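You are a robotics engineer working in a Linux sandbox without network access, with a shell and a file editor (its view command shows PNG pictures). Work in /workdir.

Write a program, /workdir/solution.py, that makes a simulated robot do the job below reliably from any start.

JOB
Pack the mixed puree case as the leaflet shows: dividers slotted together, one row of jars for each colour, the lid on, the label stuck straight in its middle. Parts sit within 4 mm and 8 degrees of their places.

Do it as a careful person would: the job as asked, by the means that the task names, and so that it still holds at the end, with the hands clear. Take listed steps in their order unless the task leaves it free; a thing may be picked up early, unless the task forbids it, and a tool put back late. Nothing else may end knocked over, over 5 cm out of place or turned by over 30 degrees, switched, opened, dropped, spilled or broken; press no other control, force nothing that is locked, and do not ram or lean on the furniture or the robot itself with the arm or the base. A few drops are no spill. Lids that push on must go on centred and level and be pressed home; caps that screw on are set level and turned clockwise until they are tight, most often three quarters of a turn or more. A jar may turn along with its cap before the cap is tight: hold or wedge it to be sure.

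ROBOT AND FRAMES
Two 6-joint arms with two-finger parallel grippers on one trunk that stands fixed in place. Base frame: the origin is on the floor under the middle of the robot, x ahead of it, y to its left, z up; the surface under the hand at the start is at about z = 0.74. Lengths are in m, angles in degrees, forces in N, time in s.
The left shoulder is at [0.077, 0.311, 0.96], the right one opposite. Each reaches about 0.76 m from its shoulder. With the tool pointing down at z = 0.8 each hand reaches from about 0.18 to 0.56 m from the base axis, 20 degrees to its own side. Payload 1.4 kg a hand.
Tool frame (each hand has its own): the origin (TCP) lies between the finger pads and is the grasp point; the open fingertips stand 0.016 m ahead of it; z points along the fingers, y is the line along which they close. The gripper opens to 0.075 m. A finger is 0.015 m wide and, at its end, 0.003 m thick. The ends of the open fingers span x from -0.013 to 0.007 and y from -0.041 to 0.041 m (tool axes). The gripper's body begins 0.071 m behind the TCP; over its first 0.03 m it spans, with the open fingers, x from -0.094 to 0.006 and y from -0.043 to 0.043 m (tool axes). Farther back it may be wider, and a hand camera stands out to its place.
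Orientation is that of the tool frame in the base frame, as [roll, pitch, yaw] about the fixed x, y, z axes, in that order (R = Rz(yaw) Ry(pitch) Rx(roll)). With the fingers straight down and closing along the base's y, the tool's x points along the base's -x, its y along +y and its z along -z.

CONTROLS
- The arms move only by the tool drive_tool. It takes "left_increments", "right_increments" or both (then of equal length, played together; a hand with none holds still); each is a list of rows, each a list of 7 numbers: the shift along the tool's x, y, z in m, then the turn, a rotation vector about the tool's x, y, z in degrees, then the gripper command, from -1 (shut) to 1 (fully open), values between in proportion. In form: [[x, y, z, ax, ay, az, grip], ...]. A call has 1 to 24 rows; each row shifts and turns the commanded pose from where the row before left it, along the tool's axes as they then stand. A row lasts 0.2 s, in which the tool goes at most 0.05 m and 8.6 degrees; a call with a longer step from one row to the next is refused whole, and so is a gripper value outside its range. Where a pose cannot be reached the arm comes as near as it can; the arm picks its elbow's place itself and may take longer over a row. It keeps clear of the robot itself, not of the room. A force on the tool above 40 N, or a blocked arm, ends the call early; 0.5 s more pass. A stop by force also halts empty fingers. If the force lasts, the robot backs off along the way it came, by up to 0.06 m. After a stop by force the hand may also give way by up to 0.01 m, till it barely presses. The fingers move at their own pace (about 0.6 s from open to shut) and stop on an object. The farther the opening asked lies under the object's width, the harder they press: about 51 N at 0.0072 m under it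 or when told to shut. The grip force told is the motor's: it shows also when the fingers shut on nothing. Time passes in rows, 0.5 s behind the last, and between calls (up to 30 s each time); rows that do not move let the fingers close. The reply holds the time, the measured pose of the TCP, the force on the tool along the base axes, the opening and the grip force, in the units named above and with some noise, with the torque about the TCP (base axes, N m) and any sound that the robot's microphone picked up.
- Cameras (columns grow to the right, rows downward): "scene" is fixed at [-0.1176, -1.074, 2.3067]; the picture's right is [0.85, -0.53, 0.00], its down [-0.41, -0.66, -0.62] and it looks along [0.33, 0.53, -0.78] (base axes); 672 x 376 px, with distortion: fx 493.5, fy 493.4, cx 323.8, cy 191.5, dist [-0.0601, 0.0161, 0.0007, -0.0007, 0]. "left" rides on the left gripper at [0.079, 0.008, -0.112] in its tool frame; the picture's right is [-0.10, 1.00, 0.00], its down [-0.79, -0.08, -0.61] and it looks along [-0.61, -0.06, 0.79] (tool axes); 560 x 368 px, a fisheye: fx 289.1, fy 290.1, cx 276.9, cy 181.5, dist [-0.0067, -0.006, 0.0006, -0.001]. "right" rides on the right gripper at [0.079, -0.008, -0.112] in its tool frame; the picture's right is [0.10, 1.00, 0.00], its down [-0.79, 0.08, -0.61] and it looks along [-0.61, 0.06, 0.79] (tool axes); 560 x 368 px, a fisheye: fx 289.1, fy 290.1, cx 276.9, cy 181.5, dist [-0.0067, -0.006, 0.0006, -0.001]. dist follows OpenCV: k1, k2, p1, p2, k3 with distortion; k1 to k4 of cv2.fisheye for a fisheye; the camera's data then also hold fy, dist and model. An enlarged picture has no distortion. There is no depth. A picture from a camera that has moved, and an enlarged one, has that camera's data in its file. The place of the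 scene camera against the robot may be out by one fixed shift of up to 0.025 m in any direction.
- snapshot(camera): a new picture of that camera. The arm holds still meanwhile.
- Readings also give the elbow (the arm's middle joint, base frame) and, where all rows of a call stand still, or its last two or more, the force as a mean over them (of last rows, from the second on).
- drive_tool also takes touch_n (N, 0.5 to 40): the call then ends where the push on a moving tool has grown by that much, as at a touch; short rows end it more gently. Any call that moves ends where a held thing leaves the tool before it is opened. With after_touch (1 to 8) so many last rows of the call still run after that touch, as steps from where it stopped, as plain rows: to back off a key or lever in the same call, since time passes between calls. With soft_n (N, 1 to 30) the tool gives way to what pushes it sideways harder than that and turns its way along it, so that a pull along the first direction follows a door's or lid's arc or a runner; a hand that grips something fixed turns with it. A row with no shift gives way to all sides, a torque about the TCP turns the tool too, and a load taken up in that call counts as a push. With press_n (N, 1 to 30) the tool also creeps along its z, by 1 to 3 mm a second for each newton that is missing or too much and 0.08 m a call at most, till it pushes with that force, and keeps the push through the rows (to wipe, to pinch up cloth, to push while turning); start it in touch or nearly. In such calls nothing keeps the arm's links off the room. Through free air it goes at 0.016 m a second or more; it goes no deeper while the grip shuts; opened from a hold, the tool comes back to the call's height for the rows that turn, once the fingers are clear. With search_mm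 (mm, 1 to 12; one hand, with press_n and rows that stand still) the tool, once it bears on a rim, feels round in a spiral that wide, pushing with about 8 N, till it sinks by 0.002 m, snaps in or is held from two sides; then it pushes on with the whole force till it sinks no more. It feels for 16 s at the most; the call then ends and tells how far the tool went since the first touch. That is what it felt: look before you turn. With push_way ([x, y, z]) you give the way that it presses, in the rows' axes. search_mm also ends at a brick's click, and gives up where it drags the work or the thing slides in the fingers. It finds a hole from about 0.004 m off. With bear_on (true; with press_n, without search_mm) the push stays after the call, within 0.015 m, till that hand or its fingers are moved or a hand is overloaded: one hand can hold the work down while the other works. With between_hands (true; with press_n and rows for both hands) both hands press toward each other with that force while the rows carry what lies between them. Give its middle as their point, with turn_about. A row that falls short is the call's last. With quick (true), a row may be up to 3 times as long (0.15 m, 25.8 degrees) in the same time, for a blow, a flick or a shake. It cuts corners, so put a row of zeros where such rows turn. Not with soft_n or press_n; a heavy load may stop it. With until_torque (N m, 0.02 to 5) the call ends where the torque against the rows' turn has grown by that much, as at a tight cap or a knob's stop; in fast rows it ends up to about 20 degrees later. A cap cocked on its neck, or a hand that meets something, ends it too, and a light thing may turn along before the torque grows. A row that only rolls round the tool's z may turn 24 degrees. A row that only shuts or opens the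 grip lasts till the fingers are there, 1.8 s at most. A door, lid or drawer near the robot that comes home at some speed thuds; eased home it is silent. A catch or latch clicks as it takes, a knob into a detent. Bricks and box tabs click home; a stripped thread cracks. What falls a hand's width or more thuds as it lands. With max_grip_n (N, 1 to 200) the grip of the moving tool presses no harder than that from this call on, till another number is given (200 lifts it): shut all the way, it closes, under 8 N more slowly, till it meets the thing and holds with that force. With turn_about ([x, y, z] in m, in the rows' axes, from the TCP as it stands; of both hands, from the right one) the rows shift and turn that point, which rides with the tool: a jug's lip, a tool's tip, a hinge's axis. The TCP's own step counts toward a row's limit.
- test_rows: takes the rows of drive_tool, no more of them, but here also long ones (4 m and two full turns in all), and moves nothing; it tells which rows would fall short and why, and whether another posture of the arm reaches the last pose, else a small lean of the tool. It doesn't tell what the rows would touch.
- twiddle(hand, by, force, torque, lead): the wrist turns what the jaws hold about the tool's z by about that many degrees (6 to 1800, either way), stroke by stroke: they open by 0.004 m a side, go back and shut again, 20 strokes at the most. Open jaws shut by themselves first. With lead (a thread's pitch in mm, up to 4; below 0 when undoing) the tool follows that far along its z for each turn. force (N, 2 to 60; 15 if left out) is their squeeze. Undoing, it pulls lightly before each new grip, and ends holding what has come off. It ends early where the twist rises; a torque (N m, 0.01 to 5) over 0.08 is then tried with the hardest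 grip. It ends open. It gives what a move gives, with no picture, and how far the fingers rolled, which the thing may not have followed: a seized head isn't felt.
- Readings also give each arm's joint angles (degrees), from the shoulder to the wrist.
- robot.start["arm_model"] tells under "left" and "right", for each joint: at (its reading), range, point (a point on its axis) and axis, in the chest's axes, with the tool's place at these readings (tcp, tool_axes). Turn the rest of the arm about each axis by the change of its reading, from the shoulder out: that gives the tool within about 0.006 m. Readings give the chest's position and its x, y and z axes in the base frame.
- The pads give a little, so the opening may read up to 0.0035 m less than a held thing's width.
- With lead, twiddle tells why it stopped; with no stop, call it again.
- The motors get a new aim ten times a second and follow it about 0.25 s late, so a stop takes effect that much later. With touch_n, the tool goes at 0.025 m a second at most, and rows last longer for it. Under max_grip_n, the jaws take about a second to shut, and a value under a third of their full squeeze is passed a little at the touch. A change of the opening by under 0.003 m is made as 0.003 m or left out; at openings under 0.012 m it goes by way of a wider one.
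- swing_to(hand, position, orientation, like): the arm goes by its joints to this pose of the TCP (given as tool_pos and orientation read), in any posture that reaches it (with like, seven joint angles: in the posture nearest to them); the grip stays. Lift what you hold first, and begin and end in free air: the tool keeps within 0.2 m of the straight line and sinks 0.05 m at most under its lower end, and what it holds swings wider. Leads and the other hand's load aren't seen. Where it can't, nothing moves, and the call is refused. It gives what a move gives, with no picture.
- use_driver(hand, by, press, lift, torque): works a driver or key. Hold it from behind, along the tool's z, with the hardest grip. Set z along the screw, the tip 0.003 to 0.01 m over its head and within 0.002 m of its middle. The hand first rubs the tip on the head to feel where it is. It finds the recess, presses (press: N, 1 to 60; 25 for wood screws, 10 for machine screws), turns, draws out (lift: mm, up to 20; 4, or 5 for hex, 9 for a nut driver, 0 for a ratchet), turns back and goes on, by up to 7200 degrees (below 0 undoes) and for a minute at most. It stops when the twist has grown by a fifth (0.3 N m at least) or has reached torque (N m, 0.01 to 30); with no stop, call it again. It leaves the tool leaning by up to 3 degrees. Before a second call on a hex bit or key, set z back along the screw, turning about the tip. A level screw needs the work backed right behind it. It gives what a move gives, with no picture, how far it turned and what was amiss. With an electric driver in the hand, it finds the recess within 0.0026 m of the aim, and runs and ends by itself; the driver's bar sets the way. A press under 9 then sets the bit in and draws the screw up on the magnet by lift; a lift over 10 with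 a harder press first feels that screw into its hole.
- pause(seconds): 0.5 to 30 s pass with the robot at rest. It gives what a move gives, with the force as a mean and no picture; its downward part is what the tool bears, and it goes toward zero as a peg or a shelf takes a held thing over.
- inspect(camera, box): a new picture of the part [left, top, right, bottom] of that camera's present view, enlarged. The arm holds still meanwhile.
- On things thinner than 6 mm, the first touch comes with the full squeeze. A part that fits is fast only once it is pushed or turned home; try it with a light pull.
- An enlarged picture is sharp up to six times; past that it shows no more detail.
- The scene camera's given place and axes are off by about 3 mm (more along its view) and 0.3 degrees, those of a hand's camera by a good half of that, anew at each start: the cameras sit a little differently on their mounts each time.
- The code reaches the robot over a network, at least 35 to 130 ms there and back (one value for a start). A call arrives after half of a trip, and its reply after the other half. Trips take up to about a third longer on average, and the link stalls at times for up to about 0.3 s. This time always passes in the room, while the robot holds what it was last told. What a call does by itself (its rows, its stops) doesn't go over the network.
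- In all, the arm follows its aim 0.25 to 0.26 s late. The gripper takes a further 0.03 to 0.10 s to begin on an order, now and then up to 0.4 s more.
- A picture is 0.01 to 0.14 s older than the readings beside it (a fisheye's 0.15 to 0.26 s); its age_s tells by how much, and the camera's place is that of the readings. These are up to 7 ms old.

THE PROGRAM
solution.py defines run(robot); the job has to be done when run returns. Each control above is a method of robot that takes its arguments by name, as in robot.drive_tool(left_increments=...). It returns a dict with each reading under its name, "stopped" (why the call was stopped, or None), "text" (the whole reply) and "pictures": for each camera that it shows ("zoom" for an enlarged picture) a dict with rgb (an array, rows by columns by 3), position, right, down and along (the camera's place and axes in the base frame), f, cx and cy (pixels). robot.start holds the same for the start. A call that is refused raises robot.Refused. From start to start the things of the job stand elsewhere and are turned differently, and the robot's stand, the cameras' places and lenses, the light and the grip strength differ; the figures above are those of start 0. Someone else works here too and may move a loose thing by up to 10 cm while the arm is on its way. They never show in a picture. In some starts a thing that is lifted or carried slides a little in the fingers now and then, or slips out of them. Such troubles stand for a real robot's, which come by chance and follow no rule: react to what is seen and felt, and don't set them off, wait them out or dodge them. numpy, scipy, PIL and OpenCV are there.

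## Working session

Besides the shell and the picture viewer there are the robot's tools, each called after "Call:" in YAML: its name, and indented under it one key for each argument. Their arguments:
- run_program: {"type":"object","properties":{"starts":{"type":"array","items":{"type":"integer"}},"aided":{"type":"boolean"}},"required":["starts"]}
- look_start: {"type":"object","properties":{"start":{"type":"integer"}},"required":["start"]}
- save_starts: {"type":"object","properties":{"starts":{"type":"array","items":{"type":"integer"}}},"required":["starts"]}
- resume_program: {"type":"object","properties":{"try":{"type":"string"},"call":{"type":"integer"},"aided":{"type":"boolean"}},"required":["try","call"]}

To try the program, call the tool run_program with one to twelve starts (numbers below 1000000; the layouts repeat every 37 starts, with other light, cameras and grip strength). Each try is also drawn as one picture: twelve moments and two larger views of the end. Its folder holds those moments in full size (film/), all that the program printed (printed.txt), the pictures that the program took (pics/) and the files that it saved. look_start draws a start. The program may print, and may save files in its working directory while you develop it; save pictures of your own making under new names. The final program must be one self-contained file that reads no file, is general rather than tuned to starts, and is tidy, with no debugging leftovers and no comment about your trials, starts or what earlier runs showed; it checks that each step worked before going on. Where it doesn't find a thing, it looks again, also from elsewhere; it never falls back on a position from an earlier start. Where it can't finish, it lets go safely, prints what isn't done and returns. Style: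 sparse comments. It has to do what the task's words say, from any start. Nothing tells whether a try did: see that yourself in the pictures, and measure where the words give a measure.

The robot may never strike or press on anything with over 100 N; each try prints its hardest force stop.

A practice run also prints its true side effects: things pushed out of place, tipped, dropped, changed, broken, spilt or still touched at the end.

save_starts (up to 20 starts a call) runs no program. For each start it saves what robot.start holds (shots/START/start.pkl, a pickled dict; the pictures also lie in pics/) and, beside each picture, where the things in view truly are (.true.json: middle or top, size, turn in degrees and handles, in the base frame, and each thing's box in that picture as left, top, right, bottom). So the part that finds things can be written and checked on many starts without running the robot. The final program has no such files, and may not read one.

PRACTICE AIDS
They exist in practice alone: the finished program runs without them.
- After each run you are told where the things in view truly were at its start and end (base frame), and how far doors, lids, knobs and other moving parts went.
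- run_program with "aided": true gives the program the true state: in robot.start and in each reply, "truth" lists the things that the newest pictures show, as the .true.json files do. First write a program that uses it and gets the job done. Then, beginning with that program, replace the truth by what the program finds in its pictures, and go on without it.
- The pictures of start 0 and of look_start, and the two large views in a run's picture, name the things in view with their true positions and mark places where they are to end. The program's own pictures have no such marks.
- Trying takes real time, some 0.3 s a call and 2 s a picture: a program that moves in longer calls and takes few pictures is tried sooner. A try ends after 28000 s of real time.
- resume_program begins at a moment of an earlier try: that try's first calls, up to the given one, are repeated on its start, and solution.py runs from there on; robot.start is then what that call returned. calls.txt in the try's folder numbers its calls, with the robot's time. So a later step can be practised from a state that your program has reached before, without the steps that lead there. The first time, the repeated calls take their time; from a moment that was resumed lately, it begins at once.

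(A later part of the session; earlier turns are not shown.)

Call:
run_program:
  starts: [36,31,11,20,3,29]
  aided: true

```text
start 36: the program ran to its end; ended at 1232 s after 792 calls; force stops 0; side effects: none; picture: runs/071_start36/film.png
truly, at the start (base frame, m): puree case middle [0.578, -0.074, 0.777], turned -90.0 degrees; long divider strip middle [0.354, -0.326, 0.772], turned -84.0 degrees; long divider strip middle [0.384, -0.323, 0.772], turned -84.0 degrees; short divider strip middle [0.413, -0.319, 0.773], turned -84.0 degrees; short divider strip middle [0.443, -0.316, 0.773], turned -84.0 degrees; short divider strip middle [0.473, -0.312, 0.773], turned -84.0 degrees; puree jar middle [0.651, 0.408, 0.774], turned -66.0 degrees; puree jar middle [0.58, 0.309, 0.774], turned -178.0 degrees; puree jar middle [0.377, 0.129, 0.774], turned -65.0 degrees; puree jar middle [0.54, 0.098, 0.774], turned 167.0 degrees; puree jar middle [0.482, 0.184, 0.774], turned -91.0 degrees; puree jar middle [0.654, 0.096, 0.774], turned 19.0 degrees; puree jar middle [0.485, 0.306, 0.774], turned 146.0 degrees; puree jar middle [0.403, -0.108, 0.774], turned -109.0 degrees; puree jar middle [0.382, 0.464, 0.774], turned -148.0 degrees; puree jar middle [0.387, 0.216, 0.774], turned -51.0 degrees
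truly, at the end (base frame, m): puree case middle [0.56, -0.123, 0.777], turned -94.0 degrees; long divider strip middle [0.588, -0.125, 0.77], turned 86.0 degrees; long divider strip middle [0.531, -0.12, 0.77], turned 86.0 degrees; short divider strip middle [0.555, -0.179, 0.769], turned -4.0 degrees; short divider strip middle [0.56, -0.122, 0.769], turned -4.0 degrees; short divider strip middle [0.563, -0.065, 0.769], turned -5.0 degrees; puree jar middle [0.651, 0.408, 0.774], turned -66.0 degrees; puree jar middle [0.58, 0.309, 0.774], turned -178.0 degrees; puree jar middle [0.377, 0.129, 0.774], turned -65.0 degrees; puree jar middle [0.382, 0.325, 0.774], turned -169.0 degrees; puree jar middle [0.482, 0.184, 0.774], turned -91.0 degrees; puree jar middle [0.508, 0.4, 0.774], turned 51.0 degrees; puree jar middle [0.485, 0.306, 0.774], turned 146.0 degrees; puree jar middle [0.403, -0.108, 0.774], turned -109.0 degrees; puree jar middle [0.382, 0.464, 0.774], turned -148.0 degrees; puree jar middle [0.387, 0.216, 0.774], turned -51.0 degrees
SystemError: strips done

start 31: the program ran to its end; ended at 1264 s after 766 calls; force stops 0; side effects: none; picture: runs/071_start31/film.png
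truly, at the start (base frame, m): puree case middle [0.616, -0.095, 0.777], turned -172.0 degrees; long divider strip middle [0.402, -0.399, 0.772], turned -89.0 degrees; long divider strip middle [0.432, -0.399, 0.772], turned -89.0 degrees; short divider strip middle [0.462, -0.398, 0.773], turned -89.0 degrees; short divider strip middle [0.492, -0.398, 0.773], turned -89.0 degrees; short divider strip middle [0.522, -0.397, 0.773], turned -89.0 degrees; puree jar middle [0.483, 0.404, 0.774], turned -85.0 degrees; puree jar middle [0.531, 0.284, 0.774], turned -70.0 degrees; puree jar middle [0.411, -0.181, 0.774], turned 144.0 degrees; puree jar middle [0.515, 0.1, 0.774], turned 165.0 degrees; puree jar middle [0.38, 0.487, 0.774], turned -169.0 degrees; puree jar middle [0.692, 0.151, 0.774], turned 170.0 degrees; puree jar middle [0.42, 0.324, 0.774], turned 119.0 degrees; puree jar middle [0.508, 0.179, 0.774], turned 104.0 degrees; puree jar middle [0.628, 0.337, 0.774], turned 82.0 degrees; puree jar middle [0.422, 0.181, 0.774], turned 156.0 degrees
truly, at the end (base frame, m): puree case middle [0.442, -0.179, 0.777], turned 172.0 degrees; long divider strip middle [0.44, -0.207, 0.77], turned -8.0 degrees; long divider strip middle [0.448, -0.151, 0.77], turned -8.0 degrees; short divider strip middle [0.387, -0.171, 0.769], turned 82.0 degrees; short divider strip middle [0.444, -0.179, 0.769], turned 82.0 degrees; short divider strip middle [0.501, -0.186, 0.769], turned 82.0 degrees; puree jar middle [0.483, 0.404, 0.774], turned -85.0 degrees; puree jar middle [0.531, 0.284, 0.774], turned -70.0 degrees; puree jar middle [0.409, -0.298, 0.774], turned 117.0 degrees; puree jar middle [0.515, 0.1, 0.774], turned 165.0 degrees; puree jar middle [0.38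, 0.487, 0.774], turned -169.0 degrees; puree jar middle [0.692, 0.151, 0.774], turned 170.0 degrees; puree jar middle [0.42, 0.324, 0.774], turned 119.0 degrees; puree jar middle [0.508, 0.179, 0.774], turned 104.0 degrees; puree jar middle [0.628, 0.337, 0.774], turned 82.0 degrees; puree jar middle [0.422, 0.181, 0.774], turned 156.0 degrees
SystemError: strips done

start 11: the program ran to its end; ended at 1109 s after 596 calls; force stops 1, the hardest at 42 N; side effects: none; picture: runs/071_start11/film.png
truly, at the start (base frame, m): puree case middle [0.537, -0.153, 0.777], turned -96.0 degrees; long divider strip middle [0.33, -0.409, 0.772], turned -94.0 degrees; long divider strip middle [0.36, -0.41, 0.772], turned -94.0 degrees; short divider strip middle [0.39, -0.412, 0.773], turned -94.0 degrees; short divider strip middle [0.42, -0.414, 0.773], turned -94.0 degrees; short divider strip middle [0.45, -0.416, 0.773], turned -94.0 degrees; puree jar middle [0.44, 0.421, 0.774], turned -98.0 degrees; puree jar middle [0.432, 0.172, 0.774], turned -35.0 degrees; puree jar middle [0.305, 0.1, 0.774], turned 175.0 degrees; puree jar middle [0.513, 0.069, 0.774], turned 133.0 degrees; puree jar middle [0.344, 0.349, 0.774], turned 124.0 degrees; puree jar middle [0.604, 0.104, 0.774], turned -146.0 degrees; puree jar middle [0.402, 0.043, 0.774], turned 29.0 degrees; puree jar middle [0.351, -0.109, 0.774], turned 8.0 degrees; puree jar middle [0.496, 0.284, 0.774], turned -45.0 degrees; puree jar middle [0.312, 0.186, 0.774], turned -96.0 degrees
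truly, at the end (base frame, m): puree case middle [0.258, -0.451, 0.783], turned -145.0 degrees; long divider strip middle [0.276, -0.474, 0.78], turned 35.0 degrees; long divider strip middle [0.244, -0.428, 0.77], turned 35.0 degrees; short divider strip middle [0.214, -0.482, 0.76], turned -55.0 degrees; short divider strip middle [0.26, -0.451, 0.774], turned -55.0 degrees; short divider strip middle [0.46, -0.422, 0.777], turned -83.0 degrees; puree jar middle [0.44, 0.421, 0.774], turned -98.0 degrees; puree jar middle [0.432, 0.172, 0.774], turned -35.0 degrees; puree jar middle [0.305, 0.1, 0.774], turned 175.0 degrees; puree jar middle [0.513, 0.069, 0.774], turned 133.0 degrees; puree jar middle [0.344, 0.349, 0.774], turned 124.0 degrees; puree jar middle [0.604, 0.104, 0.774], turned -146.0 degrees; puree jar middle [0.402, 0.043, 0.774], turned 29.0 degrees; puree jar middle [0.351, -0.109, 0.774], turned 8.0 degrees; puree jar middle [0.496, 0.284, 0.774], turned -45.0 degrees; puree jar middle [0.312, 0.186, 0.774], turned -96.0 degrees
Not done: short strip 3, purple jar 1, purple jar 2, purple jar 3, purple jar 4, green jar 1, green jar 2, green jar 3, green jar 4, orange jar 1, orange jar 2, orange jar 3, orange jar 4, lid, label. Gave up because the case is not to be seen.

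start 20: the program ran to its end; ended at 1157 s after 663 calls; force stops 0; side effects: puree case on the floor; cross strip on the floor; picture: runs/071_start20/film.png
truly, at the start (base frame, m): puree case middle [0.482, -0.04, 0.777], turned -101.0 degrees; long divider strip middle [0.423, -0.306, 0.772], turned -102.0 degrees; long divider strip middle [0.452, -0.312, 0.772], turned -102.0 degrees; short divider strip middle [0.482, -0.318, 0.773], turned -102.0 degrees; short divider strip middle [0.511, -0.324, 0.773], turned -102.0 degrees; short divider strip middle [0.54, -0.33, 0.773], turned -102.0 degrees; puree jar middle [0.545, 0.521, 0.774], turned 83.0 degrees; puree jar middle [0.71, 0.104, 0.774], turned 57.0 degrees; puree jar middle [0.466, 0.515, 0.774], turned 91.0 degrees; puree jar middle [0.721, -0.01, 0.774], turned -9.0 degrees; puree jar middle [0.392, 0.433, 0.774], turned -84.0 degrees; puree jar middle [0.515, 0.185, 0.774], turned 70.0 degrees; puree jar middle [0.668, 0.488, 0.774], turned -85.0 degrees; puree jar middle [0.421, 0.165, 0.774], turned -159.0 degrees; puree jar middle [0.572, 0.396, 0.774], turned -75.0 degrees; puree jar middle [0.511, 0.298, 0.774], turned 89.0 degrees
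truly, at the end (base frame, m): puree case middle [0.145, -0.375, 0.088], turned -96.0 degrees; long divider strip middle [0.186, -0.381, 0.113], turned -95.0 degrees; short divider strip middle [0.189, -0.441, 0.086], turned 41.0 degrees; short divider strip middle [0.526, -0.335, 0.78], turned -102.0 degrees; short divider strip middle [0.544, -0.331, 0.773], turned -102.0 degrees; puree jar middle [0.545, 0.521, 0.774], turned 83.0 degrees; puree jar middle [0.71, 0.104, 0.774], turned 57.0 degrees; puree jar middle [0.466, 0.515, 0.774], turned 91.0 degrees; puree jar middle [0.721, -0.01, 0.774], turned -9.0 degrees; puree jar middle [0.392, 0.433, 0.774], turned -84.0 degrees; puree jar middle [0.515, 0.185, 0.774], turned 70.0 degrees; puree jar middle [0.668, 0.488, 0.774], turned -85.0 degrees; puree jar middle [0.421, 0.165, 0.774], turned -159.0 degrees; puree jar middle [0.572, 0.396, 0.774], turned -75.0 degrees; puree jar middle [0.511, 0.298, 0.774], turned 89.0 degrees; puree jar middle [0.619, 0.204, 0.774], turned -17.0 degrees
Not done: short strip 2, short strip 3, purple jar 1, purple jar 2, purple jar 3, purple jar 4, green jar 1, green jar 2, green jar 3, green jar 4, orange jar 1, orange jar 2, orange jar 3, orange jar 4, lid, label. Gave up because the case is not to be seen.

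start 3: the program ran to its end; ended at 773 s after 488 calls; force stops 0; side effects: none; picture: runs/071_start3/film.png
truly, at the start (base frame, m): puree case middle [0.563, -0.067, 0.777], turned -2.0 degrees; long divider strip middle [0.34, -0.339, 0.772], turned -96.0 degrees; long divider strip middle [0.369, -0.343, 0.772], turned -96.0 degrees; short divider strip middle [0.399, -0.346, 0.773], turned -96.0 degrees; short divider strip middle [0.429, -0.35, 0.773], turned -96.0 degrees; short divider strip middle [0.459, -0.353, 0.773], turned -96.0 degrees; puree jar middle [0.552, 0.255, 0.774], turned -74.0 degrees; puree jar middle [0.528, 0.348, 0.774], turned 146.0 degrees; puree jar middle [0.365, -0.15, 0.774], turned 87.0 degrees; puree jar middle [0.44, 0.12, 0.774], turned -116.0 degrees; puree jar middle [0.477, 0.255, 0.774], turned -97.0 degrees; puree jar middle [0.628, 0.085, 0.774], turned 175.0 degrees; puree jar middle [0.528, 0.099, 0.774], turned 21.0 degrees; puree jar middle [0.417, 0.501, 0.774], turned 139.0 degrees; puree jar middle [0.626, 0.173, 0.774], turned -121.0 degrees; puree jar middle [0.353, 0.219, 0.774], turned -79.0 degrees
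truly, at the end (base frame, m): puree case middle [0.524, -0.066, 0.777], turned -15.0 degrees; long divider strip middle [0.518, -0.094, 0.77], turned -15.0 degrees; long divider strip middle [0.533, -0.039, 0.77], turned -16.0 degrees; short divider strip middle [0.47, -0.051, 0.769], turned 75.0 degrees; short divider strip middle [0.526, -0.067, 0.769], turned 75.0 degrees; short divider strip middle [0.58, -0.082, 0.769], turned 75.0 degrees; puree jar middle [0.552, 0.255, 0.774], turned -74.0 degrees; puree jar middle [0.528, 0.348, 0.774], turned 146.0 degrees; puree jar middle [0.431, 0.374, 0.774], turned 155.0 degrees; puree jar middle [0.44, 0.12, 0.774], turned -116.0 degrees; puree jar middle [0.477, 0.255, 0.774], turned -97.0 degrees; puree jar middle [0.628, 0.085, 0.774], turned 175.0 degrees; puree jar middle [0.528, 0.099, 0.774], turned 21.0 degrees; puree jar middle [0.417, 0.501, 0.774], turned 139.0 degrees; puree jar middle [0.626, 0.173, 0.774], turned -121.0 degrees; puree jar middle [0.353, 0.219, 0.774], turned -79.0 degrees
SystemError: strips done

start 29: the program ran to its end; ended at 1286 s after 846 calls; force stops 0; side effects: none; picture: runs/071_start29/film.png
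truly, at the start (base frame, m): puree case middle [0.457, -0.068, 0.777], turned -95.0 degrees; long divider strip middle [0.294, -0.341, 0.772], turned -97.0 degrees; long divider strip middle [0.323, -0.344, 0.772], turned -97.0 degrees; short divider strip middle [0.353, -0.348, 0.773], turned -97.0 degrees; short divider strip middle [0.383, -0.352, 0.773], turned -97.0 degrees; short divider strip middle [0.413, -0.355, 0.773], turned -97.0 degrees; puree jar middle [0.416, 0.361, 0.774], turned 107.0 degrees; puree jar middle [0.43, 0.273, 0.774], turned -137.0 degrees; puree jar middle [0.301, 0.176, 0.774], turned -68.0 degrees; puree jar middle [0.302, -0.04, 0.774], turned 133.0 degrees; puree jar middle [0.317, 0.39, 0.774], turned 132.0 degrees; puree jar middle [0.611, 0.116, 0.774], turned -118.0 degrees; puree jar middle [0.528, 0.413, 0.774], turned 114.0 degrees; puree jar middle [0.303, 0.057, 0.774], turned -55.0 degrees; puree jar middle [0.619, 0.439, 0.774], turned -19.0 degrees; puree jar middle [0.331, 0.3, 0.774], turned -54.0 degrees
truly, at the end (base frame, m): puree case middle [0.459, -0.011, 0.777], turned -93.0 degrees; long divider strip middle [0.487, -0.014, 0.77], turned -93.0 degrees; long divider strip middle [0.43, -0.011, 0.77], turned 87.0 degrees; short divider strip middle [0.455, -0.069, 0.769], turned -4.0 degrees; short divider strip middle [0.458, -0.013, 0.769], turned -4.0 degrees; short divider strip middle [0.462, 0.045, 0.769], turned -4.0 degrees; puree jar middle [0.416, 0.361, 0.774], turned 107.0 degrees; puree jar middle [0.43, 0.273, 0.774], turned -137.0 degrees; puree jar middle [0.301, 0.176, 0.774], turned -68.0 degrees; puree jar middle [0.302, -0.04, 0.774], turned 133.0 degrees; puree jar middle [0.317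, 0.39, 0.774], turned 132.0 degrees; puree jar middle [0.611, 0.116, 0.774], turned -118.0 degrees; puree jar middle [0.528, 0.413, 0.774], turned 114.0 degrees; puree jar middle [0.303, 0.057, 0.774], turned -55.0 degrees; puree jar middle [0.619, 0.439, 0.774], turned -19.0 degrees; puree jar middle [0.331, 0.3, 0.774], turned -54.0 degrees
SystemError: strips done
```

```bash
cd /workdir; for s in 36 31 11 20 3 29; do echo == $s; grep -E " note (forced|trouble|caught|straighten|lost|loose)| watch " runs/071_start$s/log.txt | cut -c1-110 | sed 's/ note//' | tr '\n' ';' | cut -c1-2200; echo; done
```

```text
== 36
#35/101 forced long strip 1 -14;#40/115 watch long strip 1 n89/119 odd1.5;#41/117 straighten -15.33;#44/126 watch long strip 1 n85/118 odd1.8;#45/128 straighten -10.58;#48/137 watch long strip 1 n89/116 odd2.8;#49/139 straighten -9.738;#52/148 watch long strip 1 n72/115 odd2.6;#56/175 forced long strip 2 -5;#61/189 watch long strip 2 n91/118 odd1.0;#65/219 forced short strip 1 8;#70/233 watch short strip 1 n72/99 odd1.6;#74/268 forced short strip 2 -11;#79/282 watch short strip 2 n73/99 odd2.2;#80/284 straighten -11.72;#83/293 watch short strip 2 n83/99 odd1.0;#84/295 straighten -11.56;#87/304 watch short strip 2 n73/98 odd2.4;#88/306 straighten -10.29;#91/315 watch short strip 2 n79/99 odd3.3;#92/317 straighten -9.735;#92/339 caught short strip 2 0.04986 0;#92/355 caught short strip 2 0.04435 2.5;#92/370 caught short strip 2 0.03852 -2.5;#92/386 caught short strip 2 0.03823 5;#92/396 caught short strip 2 0.03631 -5;#92/397 trouble the short strip 2 is caught on its way;#99/416 watch short strip 2 n63/99 odd1.8;#100/418 straighten -7.313;#103/427 watch short strip 2 n76/97 odd0.6;#104/429 straighten -7.455;#107/438 watch short strip 2 n75/98 odd0.5;#108/440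 straighten -7.438;#111/449 watch short strip 2 n72/97 odd0.6;#112/451 straighten -7.482;#112/467 caught short strip 2 0.05148 0;#112/477 caught short strip 2 0.05418 2.5;#112/494 caught short strip 2 0.03555 -2.5;#112/518 caught short strip 2 0.02759 5;#112/534 caught short strip 2 0.01398 -5;#112/535 trouble the short strip 2 is caught on its way;#117/554 watch short strip 2 n81/98 odd1.3;#121/589 forced short strip 3 -11;#126/605 watch short strip 3 n76/99 odd1.1;#127/607 straighten -12.18;#130/616 watch short strip 3 n78/100 odd3.4;#131/618 straighten -12.42;#134/627 watch short strip 3 n74/99 odd1.0;#135/629 straighten -7.93;#138/638 watch short strip 3 n80/99 odd0.9;#139/640 straighten -8.174;#139/661 caught short strip 3 0.05276 0;#139/676 caught short strip 3 0.04435 2.5;#139/702 caught short strip 3 0.01958 -2.5;#139/713 caught short strip 3 0.01703 5;#139/729 caught short strip 3 0.01505 -5;#139/730 trouble the short strip 3 is caught on its way;#144/748 watch short strip 3 n77/99 odd1.2;#146/776 cau

== 31
#29/80 forced long strip 1 -3;#34/93 watch long strip 1 n99/121 odd2.5;#38/128 forced long strip 2 -5;#43/141 watch long strip 2 n99/120 odd1.8;#47/176 forced short strip 1 -14;#52/191 watch short strip 1 n86/97 odd1.4;#53/193 straighten -14.32;#56/202 watch short strip 1 n74/95 odd0.8;#57/204 straighten -13.94;#60/213 watch short strip 1 n76/96 odd0.3;#61/215 straighten -13.86;#64/224 watch short strip 1 n77/95 odd0.5;#65/226 straighten -13.55;#65/245 caught short strip 1 0.04806 0;#65/254 caught short strip 1 0.04568 2.5;#65/265 caught short strip 1 0.04697 -2.5;#65/278 caught short strip 1 0.04607 5;#65/289 caught short strip 1 0.04643 -5;#65/290 trouble the short strip 1 is caught on its way;#70/305 watch short strip 1 n87/97 odd1.2;#71/307 straighten -13.55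;#74/316 watch short strip 1 n85/97 odd1.8;#75/318 straighten -12.49;#78/327 watch short strip 1 n86/97 odd1.7;#79/329 straighten -12.29;#82/338 watch short strip 1 n84/97 odd1.6;#83/340 straighten -11.33;#83/361 caught short strip 1 0.05103 0;#83/375 caught short strip 1 0.05012 2.5;#83/390 caught short strip 1 0.04286 -2.5;#83/400 caught short strip 1 0.04337 5;#83/412 caught short strip 1 0.04252 -5;#83/413 trouble the short strip 1 is caught on its way;#86/428 trouble the orange jar 2 is not where it was;#91/444 watch short strip 1 n84/96 odd4.3;#92/446 straighten -9.493;#95/455 watch short strip 1 n68/96 odd3.2;#96/457 straighten -8.908;#99/466 watch short strip 1 n83/93 odd1.4;#100/468 straighten -9.324;#103/477 watch short strip 1 n84/93 odd2.2;#104/479 straighten -8.39;#104/500 caught short strip 1 0.04101 0;#104/513 caught short strip 1 0.03774 2.5;#104/526 caught short strip 1 0.03518 -2.5;#104/541 caught short strip 1 0.03185 5;#104/552 caught short strip 1 0.02921 -5;#104/553 trouble the short strip 1 is caught on its way;#107/569 trouble the orange jar 2 is not where it was;#112/584 watch short strip 1 n63/96 odd1.3;#116/637 forced short strip 2 3;#121/657 watch short strip 2 n75/96 odd0.9;#125/692 forced short strip 3 8;#130/706 watch short strip 3 n78/97 odd1.5;#131/708 straighten 9.195;#134/717 watch short strip 3 n73/95 odd1.2;#135/719 straighten 7.449;#138/728 watch short strip 3 n77/97 

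== 11
#23/63 forced long strip 1 5;#28/83 watch long strip 1 n89/112 odd4.0;#32/123 forced long strip 2 5;#37/139 watch long strip 2 n108/116 odd3.2;#41/178 forced short strip 1 5;#46/195 watch short strip 1 n89/98 odd1.9;#48/224 caught short strip 1 0.02181 0;#48/233 caught short strip 1 0.02213 2.5;#50/252 forced short strip 2 -5;#55/267 watch short strip 2 n95/100 odd5.2;#59/303 forced short strip 3 14;#64/318 watch short strip 3 n90/99 odd1.2;#65/320 straighten 13.8;#68/329 watch short strip 3 n96/100 odd0.9;#69/331 straighten 13.68;#72/340 watch short strip 3 n88/99 odd0.8;#73/342 straighten 13.69;#83/366 watch short strip 3 n92/100 odd2.0;#84/368 straighten 13.82;#84/389 caught short strip 3 0.05151 0;#84/398 caught short strip 3 0.05115 2.5;#84/416 caught short strip 3 0.04922 -2.5;#84/430 caught short strip 3 0.04022 5;#84/440 caught short strip 3 0.03766 -5;#84/441 trouble the short strip 3 is caught on its way;#93/467 trouble the case is not to be seen;#102/490 trouble the case is not to be seen;#111/513 trouble the case is not to be seen;#120/536 trouble the case is not to be seen;#129/559 trouble the case is not to be seen;#138/582 trouble the case is not to be seen;#138/586 trouble stopped in row 22 (right hand): the force on the tool passed its limit at 42 N (the read;

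== 20
#27/72 forced long strip 1 3;#32/91 watch long strip 1 n90/119 odd5.7;#36/129 forced long strip 2 8;#41/143 watch long strip 2 n103/119 odd0.9;#42/145 straighten 7.93;#45/154 watch long strip 2 n107/118 odd3.4;#46/156 straighten 7.759;#49/165 watch long strip 2 n104/119 odd0.7;#50/167 straighten 7.094;#53/176 watch long strip 2 n105/120 odd0.9;#57/213 forced short strip 1 -8;#62/228 watch short strip 1 n90/98 odd3.9;#63/230 straighten -7.43;#66/239 watch short strip 1 n85/98 odd5.2;#67/241 straighten -7.809;#70/250 watch short strip 1 n93/97 odd1.8;#71/252 straighten -7.805;#74/261 watch short strip 1 n88/98 odd0.7;#75/263 straighten -7.933;#75/287 caught short strip 1 0.04867 0;#75/305 caught short strip 1 0.03638 2.5;#75/316 caught short strip 1 0.03413 -2.5;#75/326 caught short strip 1 0.03401 5;#75/341 caught short strip 1 0.03291 -5;#75/342 trouble the short strip 1 is caught on its way;#80/359 watch short strip 1 n90/97 odd4.9;#85/405 forced short strip 2 11;#90/420 watch short strip 2 n86/95 odd0.7;#91/422 straighten 11.15;#94/431 watch short strip 2 n83/98 odd0.6;#95/433 straighten 10.92;#98/442 watch short strip 2 n79/97 odd4.9;#99/444 straighten 10.34;#102/453 watch short strip 2 n90/99 odd3.2;#103/455 straighten 11.27;#103/469 caught short strip 2 0.04816 0;#103/479 caught short strip 2 0.04667 2.5;#103/496 caught short strip 2 0.04323 -2.5;#103/506 caught short strip 2 0.04447 5;#103/526 caught short strip 2 0.03869 -5;#103/527 trouble the short strip 2 is caught on its way;#112/552 trouble the case is not to be seen;#121/573 trouble the case is not to be seen;#130/594 trouble the case is not to be seen;#139/615 trouble the case is not to be seen;#148/636 trouble the case is not to be seen;#157/657 trouble the case is not to be seen;

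== 3
#35/97 forced long strip 1 -5;#40/110 watch long strip 1 n103/118 odd2.9;#44/147 forced long strip 2 8;#49/161 watch long strip 2 n89/118 odd4.9;#50/163 straighten 8.904;#53/172 watch long strip 2 n105/118 odd4.0;#57/208 forced short strip 1 -14;#62/222 watch short strip 1 n64/97 odd4.1;#63/224 straighten -13.52;#66/233 watch short strip 1 n54/97 odd0.6;#67/235 straighten -11.97;#70/244 watch short strip 1 n60/97 odd3.2;#71/246 straighten -11.33;#74/255 watch short strip 1 n50/97 odd0.4;#75/257 straighten -11.67;#75/279 caught short strip 1 0.04659 0;#75/291 caught short strip 1 0.04883 2.5;#75/304 caught short strip 1 0.04381 -2.5;#75/314 caught short strip 1 0.04382 5;#75/324 caught short strip 1 0.04172 -5;#75/325 trouble the short strip 1 is caught on its way;#80/341 watch short strip 1 n64/97 odd0.7;#84/373 forced short strip 2 11;#89/387 watch short strip 2 n72/97 odd1.1;#93/427 forced short strip 3 -3;#98/442 watch short strip 3 n51/94 odd0.9;

== 29
#23/63 forced long strip 1 -14;#28/78 watch long strip 1 n76/112 odd1.8;#29/80 straighten -14.59;#33/91 watch long strip 1 n79/114 odd2.2;#34/93 straighten -7.887;#37/102 watch long strip 1 n77/116 odd2.3;#38/104 straighten -7.301;#41/113 watch long strip 1 n75/116 odd3.5;#42/115 straighten -7.3;#42/140 caught long strip 1 0.04792 0;#42/153 caught long strip 1 0.03548 2.5;#42/166 caught long strip 1 0.03418 -2.5;#42/175 caught long strip 1 0.03799 5;#42/187 caught long strip 1 0.03494 -5;#42/188 trouble the long strip 1 is caught on its way;#47/204 watch long strip 1 n68/115 odd2.3;#48/206 straighten -18.94;#51/216 watch long strip 1 n55/118 odd1.9;#51/216 trouble the long strip 1 is not seen in the hand;#56/230 watch long strip 1 n74/116 odd1.9;#57/232 straighten -19.09;#60/242 watch long strip 1 n60/115 odd3.7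;#61/244 straighten -18.45;#64/254 watch long strip 1 n60/115 odd1.4;#65/256 straighten -18.53;#68/266 watch long strip 1 n63/115 odd5.2;#69/268 straighten -19.52;#69/289 caught long strip 1 0.03962 0;#69/296 caught long strip 1 0.03864 2.5;#69/309 caught long strip 1 0.0367 -2.5;#69/318 caught long strip 1 0.0392 5;#69/331 caught long strip 1 0.03676 -5;#69/332 trouble the long strip 1 is caught on its way;#74/348 watch long strip 1 n76/116 odd0.6;#78/385 forced long strip 2 -3;#83/399 watch long strip 2 n104/117 odd4.3;#87/438 forced short strip 1 -5;#92/452 watch short strip 1 n80/98 odd3.2;#96/490 forced short strip 2 8;#101/506 watch short strip 2 n80/99 odd2.9;#102/508 straighten 8.107;#105/517 watch short strip 2 n86/99 odd3.3;#106/519 straighten 7.595;#109/528 watch short strip 2 n76/99 odd1.1;#110/530 straighten 7.865;#113/539 watch short strip 2 n85/99 odd2.2;#114/541 straighten 8.023;#114/555 caught short strip 2 0.05712 0;#114/566 caught short strip 2 0.05405 2.5;#114/578 caught short strip 2 0.05339 -2.5;#114/591 caught short strip 2 0.0534 5;#114/611 caught short strip 2 0.04324 -5;#114/612 trouble the short strip 2 is caught on its way;#119/628 watch short strip 2 n86/98 odd1.7;#123/672 forced short strip 3 -14;#128/686 watch short strip 3 n82/98 odd2.0;#129/688 straighten -13.8;#132/697 watch short strip 3 n81/100 odd1.6;#133/699 straighte
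```

```bash
cd /workdir/tools; timeout 500 python t_face.py 05 06 070 2>&1 | sed -E 's/ old .* new / /; s/\|? ?rel pitch.*prior/prior/' | awk '{print}' | cut -c1-150 | head -70
```

```text
057_start39 29 long n56 0.82 odd 3.0 case 91 | cal pitch -2.5 true 3.7 along 0.9 side 0.9 z -2.3 prior -3.7
057_start40 45 long n34 0.79 odd 2.9 case 88 | cal pitch 4.9 true 4.5 along -6.4 side 1.8 z -0.1 prior -3.4
057_start40 57 long n42 0.91 odd 0.9 case 87 | cal pitch -0.8 true 2.7 along -2.9 side 0.8 z -1.8 prior -3.8
057_start42 38 long n92 0.80 odd 3.0 case 61 | cal pitch 1.2 true 0.7 along -1.7 side 0.7 z -0.6 prior -3.2
057_start42 65 short n77 0.79 odd 2.2 case 102 | cal pitch 4.4 true 3.5 along -3.2 side 0.2 z -0.3 prior 11.0
057_start42 72 short n91 0.93 odd 1.9 case 103 | cal pitch 1.6 true 1.0 along -1.9 side -0.1 z -0.3 prior 8.2
057_start42 79 short n89 0.91 odd 2.3 case 73 | cal pitch -4.7 true 4.9 along 0.2 side -1.5 z 1.4 prior 14.0
057_start42 87 short n87 0.89 odd 2.0 case 99 | cal pitch -16.0 true 15.5 along -0.4 side -0.7 z -0.8 prior -14.5
057_start45 34 long n115 0.96 odd 1.8 case 40 | cal pitch 0.4 true 0.0 along 1.7 side 41.2 z 6.1 prior -3.3
057_start45 43 long n105 0.88 odd 5.0 case 74 | cal pitch -3.5 true 4.0 along 1.1 side -5.7 z 3.9 prior -3.5
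057_start52 61 long None case 57
058_start38 30 long n108 0.91 odd 5.1 case 64 | cal pitch -3.4 true 3.2 along -0.2 side -1.5 z 0.8 prior -3.1
058_start38 45 short n82 0.88 odd 1.9 case 67 | cal pitch -5.0 true 4.9 along 0.2 side 1.5 z 0.6 prior -4.7
058_start47 34 long n102 0.89 odd 2.7 case 62 | cal pitch -3.4 true 3.2 along 0.4 side 0.4 z -0.0 prior -3.4
058_start52 34 long n68 0.60 odd 0.9 case 85 | cal pitch -3.2 true 3.2 along 2.0 side 1.2 z -3.2 prior -3.2
058_start52 54 short n77 0.78 odd 0.9 case 59 | cal pitch -5.2 true 5.2 along -1.4 side -1.9 z 2.2 prior -5.1
059_start55 48 short n86 0.90 odd 3.5 case 86 | cal pitch -4.3 true 4.5 along -0.8 side 1.5 z -0.0 prior -4.7
059_start56 46 short n82 0.85 odd 1.6 case 67 | cal pitch -5.0 true 4.9 along -1.1 side -1.2 z 1.6 prior -4.9
059_start76 24 long n87 0.75 odd 1.1 case 48 | cal pitch -3.4 true 3.7 along -0.7 side -0.6 z 0.4 prior -3.6
062_start77 46 long n102 0.86 odd 2.7 case 71 | cal pitch 0.8 true 0.0 along 1.9 side -1.8 z 2.8 prior -3.4
062_start77 61 short n82 0.86 odd 1.4 case 55 | cal pitch -4.3 true 4.5 along -0.6 side 0.1 z 0.4 prior -5.0
062_start79 58 short n87 0.90 odd 1.9 case 99 | cal pitch -3.7 true 4.9 along -0.2 side -0.6 z 1.3 prior 13.2
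062_start80 40 short n81 0.84 odd 2.2 case 75 | cal pitch -6.1 true 4.9 along -0.4 side -0.7 z -0.4 prior -4.9
062_start81 52 short n55 0.58 odd 2.3 case 69 | cal pitch -5.3 true 5.2 along -0.4 side 0.4 z 0.6 prior -5.3
062_start83 36 short n69 0.73 odd 0.9 case 78 | cal pitch -5.8 true 4.9 along -0.5 side 1.2 z -2.9 prior -4.8
062_start83 51 short n75 0.82 odd 3.7 case 102 | cal pitch -4.5 true 4.5 along 1.1 side -0.1 z -1.6 prior -4.7
062_start85 59 short n88 0.91 odd 1.4 case 100 | cal pitch -3.8 true 4.9 along -1.2 side 0.3 z 0.5 prior 15.9
062_start85 70 short n81 0.86 odd 3.1 case 97 | cal pitch 4.2 true 2.8 along 0.8 side -2.5 z 2.8 prior 18.0
063_start20 38 long n96 0.82 odd 2.2 case 80 | cal pitch -4.4 prior -3.5
063_start21 30 long n113 0.97 odd 1.9 case 63 | cal pitch -3.8 prior -3.4
063_start22 40 long n109 0.92 odd 4.7 case 45 | cal pitch -1.9 prior -3.6
063_start23 34 long n97 0.82 odd 0.9 case 48 | cal pitch -3.3 prior -3.4
063_start23 55 short n87 0.89 odd 1.5 case 69 | cal pitch -4.6 prior -4.9
063_start26 42 short n81 0.84 odd 1.5 case 68 | cal pitch -3.6 prior -4.8
064_start57 32 long n105 0.89 odd 2.3 case 50 | cal pitch -3.1 true 3.2 along -0.2 side -0.4 z 1.6 prior -3.4
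064_start57 40 long n91 0.76 odd 2.2 case 60 | cal pitch 4.7 true 4.2 along 0.7 side -1.3 z 1.2 prior 2.9
064_start58 48 short n76 0.78 odd 2.2 case 98 | cal pitch -4.3 true 4.9 along 0.1 side -1.5 z 2.0 prior -5.0
064_start60 52 long n85 0.73 odd 3.1 case 69 | cal pitch -4.9 true 3.5 along 0.1 side 1.3 z -1.5 prior -3.8
064_start86 40 short n90 0.93 odd 2.4 case 66 | cal pitch -4.2 true 4.5 along -1.0 side -1.9 z 0.5 prior -4.5
064_start89 34 long n64 0.56 odd 1.1 case 85 | cal pitch -2.6 true 2.7 along -0.8 side -0.2 z -2.0 prior -3.1
064_start90 40 long n100 0.85 odd 6.6 case 49 | cal pitch -0.1 true 0.2 along -1.2 side -1.6 z 1.9 prior -3.6
064_start92 30 long n88 0.73 odd 1.1 case 46 | cal pitch -2.7 true 3.2 along 0.7 side -0.6 z -0.3 prior -3.2
Traceback (most recent call last):
  File "/workdir/tools/t_face.py", line 22, in <module>
    txt=open(d+'/log.txt').read();W=re.findall(r'#(\d+)/\d+ watch (\w+) strip \d (.*)',txt)
        ~~~~^^^^^^^^^^^^^^
FileNotFoundError: [Errno 2] No such file or directory: '/workdir/runs/065_start91/log.txt'
```

```bash
cd /workdir; cat src/lid.py | sed -n 1,230p
```

```text
LID_DEEP, DIPS = .017, D([12, 18, 24, 30, 36, 42])
IN_GRIP = np.diag([.004, .004, .004, .09, .05, .05]) ** 2


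def on_skirt(hinge, turn, roll, dip=0., half=Lid.H / 2):
    """The hand's pose with the skirt's lower edge on its lower finger, dipped about that edge."""
    return hinge @ pose(R=ry(dip) @ rz(turn)) @ pose([LID_DEEP, 0, half], pinch(0, 0, roll)) @ pose([.003, 0, -.016])


def lid_grips():
    """Places on the skirt's lower edge (x points inward) with the hand's turn and roll there."""
    lid, body = Room([(pose(), Lid.solids[0])], [], []), hand_balls('right', 40)
    for k, (a, b) in enumerate([(Lid.B, Lid.A), (Lid.A, Lid.B)] * 2):
        places = np.linspace(.02 - b, b - .02, 2 * int(b / .03))
        for along, turn, roll in product(places, D(range(-45, 46, 15)), D([90, -90])):
            grip = pose(R=rz((k + 1) * np.pi / 2)) @ pose([-a, along, -Lid.H]), turn, roll
            if lid.gap(carry(on_skirt(*grip), body[body[:, 3] > 0]), -1) > .008:
                yield grip


def lid_jaws(dip):
    """The opening at which both fingers touch the level lid."""
    return (Lid.H + LID_DEEP * np.sin(dip)) / np.cos(dip)


def backed(T, by, up=0.):
    return shifted(T, [*-by * T[:2, 2] / np.hypot(*T[:2, 2]), up])


def lid_path(in_hand, turn, slope):
    """The hand's poses in the case's frame: beside it, over it, dipped, hooked, let down and drawn away."""
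    corner = np.sign(inv(in_hand)[:2, 3])
    far = pose([*-corner * [Lid.A - Lid.WALL, Lid.B - Lid.WALL], -Lid.H])
    lean = rotmat(slope * np.r_[corner[::-1] * [Lid.A, -Lid.B], 0] / np.hypot(Lid.A, Lid.B))
    poses = [turn @ pose([*-corner * np.add(Case.OUTER, out), Case.H + height], lean) @ inv(in_hand @ far)
             for height, out in ((.025, -.03), (.012, .005), (-.016, .005), (-.016, -.002), (-.025, -.002))]
    return np.array(poses + [backed(poses[-1], .035, .004)])


def lid_paths(in_hand):
    return [(turn, slope, lid_path(in_hand, turn, slope)) for slope in D([9, 11, 13, 16]) for turn in (pose(), HALF_TURN)]


class Closing(Jars):
    """Takes the lid by its edge, hooks the far corner on the case and lets it down."""

    def lid_put(self, paths, room, limit=99):
        """The easiest way to put the lid on: strain (about 1 if the joints are at ease), turn and slope."""
        arm, C, ways = self.right, self.where(self.case), []
        for turn, slope, path in paths:
            if self.reaches(arm, C @ path[4]):
                ease = [min(space / .14, (D(66) / (abs(q[4] - np.pi / 2) + .01)) ** 4)
                        for q, space in map(arm.solve, C @ path)]
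                ways.append((1 / max(min(*ease, D(11) / slope), .001) + slope, turn, slope, path))
        for strain, turn, slope, path in sorted(ways, key=lambda way: way[0]):
            if strain < limit and all(self.allows(arm, room, T, .036, .001) for T in C @ path[::-1]):
                return strain, turn, slope
        return None

    def lid_approach(self, grip, dip):
        """The hand's poses: above and beside the skirt, level with it, round it."""
        L = self.where(self.lid)
        T, inward = L @ on_skirt(*grip, dip, lid_jaws(dip) / 2), (L @ grip[0])[:3, 0]
        return [shifted(T, [0, 0, up] - back * inward) for back, up in ((.03, .05), (.028, .002), (0, 0))]

    def lid_lift(self, grip, dip, slope):
        """The hand's poses that raise the lid's edge until the lid lies flat between the fingers."""
        poses = []
        for s in np.linspace(0, 1, 4):
            hinge = grip[0] @ pose([.16 * (1 - np.cos(s * slope)), 0, .16 * np.sin(s * slope)])
            G = on_skirt(hinge, *grip[1:], dip + s * (slope - dip), lid_jaws((1 - s) * dip) / 2)
            poses.append(self.where(self.lid) @ G)
        return poses + [raised(poses[-1], .05 + .1 * slope)]

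    def lid_pick(self, room, grip):
        """The least dips of the hand for taking the lid by a grip and for carrying it off, or None."""
        for dip in DIPS:
            if all(self.allows(self.right, room, T, lid_jaws(dip) + .012, .002) for T in self.lid_approach(grip, dip)[::-1]):
                for slope in DIPS:
                    if all(self.allows(self.right, room, T, .04, .002) for T in self.lid_lift(grip, dip, slope)):
                        return dip, slope
                return None
        return None

    def lid_holds(self):
        """The grips that the lid allows where it lies, with their paths to the case."""
        room = self.room(self.right, [self.lid, self.case, *self.strips, *self.jars], True)
        return [(grip, lid_paths(inv(on_skirt(*grip)))) for grip in lid_grips() if self.lid_pick(room, grip)]

    def lid_plans(self, holds, limit=99):
        """The ways to bring the lid: strain, grip and dips. A steep and skew pinch may turn the lid."""
        room = self.room(self.right, [self.lid], True)
        for grip, paths in holds:
            put = self.lid_put(paths, room, limit)
            dips = put and self.lid_pick(room, grip)
            if dips and (strain := max(put[0], sin(dips[0]) * sin(abs(grip[1])) / .13) + sum(dips) / 6) < limit:
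                yield strain, grip, *dips

    def fetch_lid(self):
        arm = self.right
        self.park(self.left)
        arm.fingers(.075)
        self.stand(self.lid, self.where(self.lid), .002 if self.lid in self.standing else .01)
        self.circle(arm, self.lid, [(20, 30, .28), (0, 40, .24)])
        plans = list(self.lid_plans(self.lid_holds())) or list(self.tight().lid_plans(self.tight().lid_holds()))
        if not plans:
            raise Trouble('there is no way to take the lid to the case')
        LOG('note', 'strain', min(plan[0] for plan in plans))
        self.lift_lid(*self.choose(plans))

    def lift_lid(self, grip, dip, slope):
        arm = self.right
        LOG('note', 'lid plan', self.where(self.lid) @ grip[0], np.degrees([*grip[1:], dip, slope]))
        arm.fingers(lid_jaws(dip) + .012)
        self.travel(arm, self.lid_approach(grip, dip)[0])
        self.last_look(arm, self.lid, .4)
        _, beside, T = self.lid_approach(grip, dip)
        arm.line(beside, .008)
        arm.settle(beside, .0015)
        arm.line(T, .004)
        arm.settle(T, .0015)
        try:
            if arm.fingers(0, 9, 5) < .022:
                raise Trouble('the fingers missed the lid')
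        except Trouble:
            arm.fingers(lid_jaws(dip) + .012, rows=3)
            arm.line(beside, .008)
            raise
        LOG('pinched', arm.opening, lid_jaws(dip))
        path = self.lid_lift(grip, dip, slope)
        arm.held, arm.in_hand, arm.came = self.lid, inv(on_skirt(*grip)), [beside] + path
        self.standing.remove(self.lid)
        for k in range(4):
            try:
                arm.through(path[1:-1] if k == 0 else path[-2:-1], .006)
                arm.fingers(0, 25, 3)
                return arm.line(path[-1], .01)
            except Trouble:
                if not arm.held:
                    arm.line(backed(arm.tool(), .035), .006)
                    self.stand(self.lid, self.where(self.lid), .01)
                    raise
        raise Trouble('the lid does not stay in the fingers')

    def put_lid(self):
        arm, eye = self.right, self.left
        way = self.tight().lid_put(lid_paths(arm.in_hand), self.room(arm, alone=True))
        if not way:
            raise Trouble('the lid does not reach the case')

        def goal(k):
            return self.where(self.case) @ lid_path(arm.in_hand, *way[1:])[k]
        corner = -np.sign(inv(arm.in_hand)[:3, 3]) * [Lid.A, Lid.B, 0]
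        rise = .04 * self.reaches(arm, goal(0), .04)
        self.stand_by(eye, self.case, (0, 0, .12), (.32, 0, 42), lambda: [raised(goal(0), rise), goal(1), goal(4)])
        self.travel(arm, raised(goal(0), rise))
        shot = self.picture(eye)
        if not self.watch(arm, shot, self.lid, IN_GRIP) and self.troubles < 3:
            raise Trouble('the lid is not seen in the hand')
        rim = Case()
        rim.enough = 14
        if not self.check(shot, rim, .5, self.cover(arm)) and not self.troubles:
            raise Trouble('the case is not seen under the lid')
        try:
            arm.through([goal(0), goal(1)], .008)
            self.watch(arm, self.picture(eye), self.lid, IN_GRIP / 9)
            arm.settle(goal(1), .002, apply(arm.in_hand, corner))
            if np.linalg.norm(arm.miss(goal(1), apply(arm.in_hand, corner))[0]) > .01:
                raise Trouble('the lid is held back on its way')
            for k in (2, 3, 4):
                arm.line(goal(k), .003)
                LOG('lid', k, arm.miss(goal(k), apply(arm.in_hand, corner))[0] * 1e3, arm.miss(goal(k))[0] * 1e3)
            self.let_go(arm, .036)
        finally:
            if not arm.held:
                self.lid.z = self.lid.level = TABLE + Case.H + Lid.WALL
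                self.stand(self.lid, self.where(self.case), .003)
                self.lid_on = True
        arm.line(goal(5), .005)
        self.park(eye)
        self.withdraw(arm)

    def lid_corners(self):
        """Places near the corners of the lid, as it lies on the case."""
        arm = self.right
        arm.fingers(.075)
        for turn in (0, 30, -30):
            shot = self.look(arm, self.where(self.lid)[:3, 3], .28, turn, 25)
            spread = np.diag([.005, .005, .009, .06, .05, .03]) ** 2
            fit = fit_thing(shot, self.lid, inv(shot.camera()) @ raised(self.where(self.lid), .006), spread)
            LOG('lid on', fit)
            if fit and fit['share'] > .7:
                L = shot.camera() @ fit['T']
                self.stand(self.lid, L, .003)
                return apply(L, [[x, y, 0] for x in (-.1, .1) for y in (-.07, .07)])
            self.spot(self.lid, [shot])
        raise Trouble('the lid is not seen on the case')

    def seat_lid(self):
        """Work the lid down where it rides high, then press it home."""
        self.park(self.left)
        for _ in range(5):
            corners = self.lid_corners()
            middle, heights = corners.mean(0), corners[:, 2] - self.lid.z
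            LOG('corners', heights * 1e3, (middle - self.where(self.case)[:3, 3])[:2] * 1e3)
            if heights.max() < .004:
                self.press([middle], .014)
                self.closed = self.lid_corners()[:, 2].max() < self.lid.z + .003
                if self.closed:
                    return
            else:
                high = corners[heights > heights.max() - .005].mean(0)
                drag = (self.where(self.case)[:3, 3] - middle + .14 * (high - middle)) * [1, 1, 0]
                self.press([(high + middle) / 2], .007, unit(drag) * min(np.linalg.norm(drag) + .002, .05))
        raise Trouble('the lid does not go home')

    def close_case(self):
        if not self.lid_on:
            if not self.right.held:
                self.fetch_lid()
            self.put_lid()
        self.seat_lid()
```

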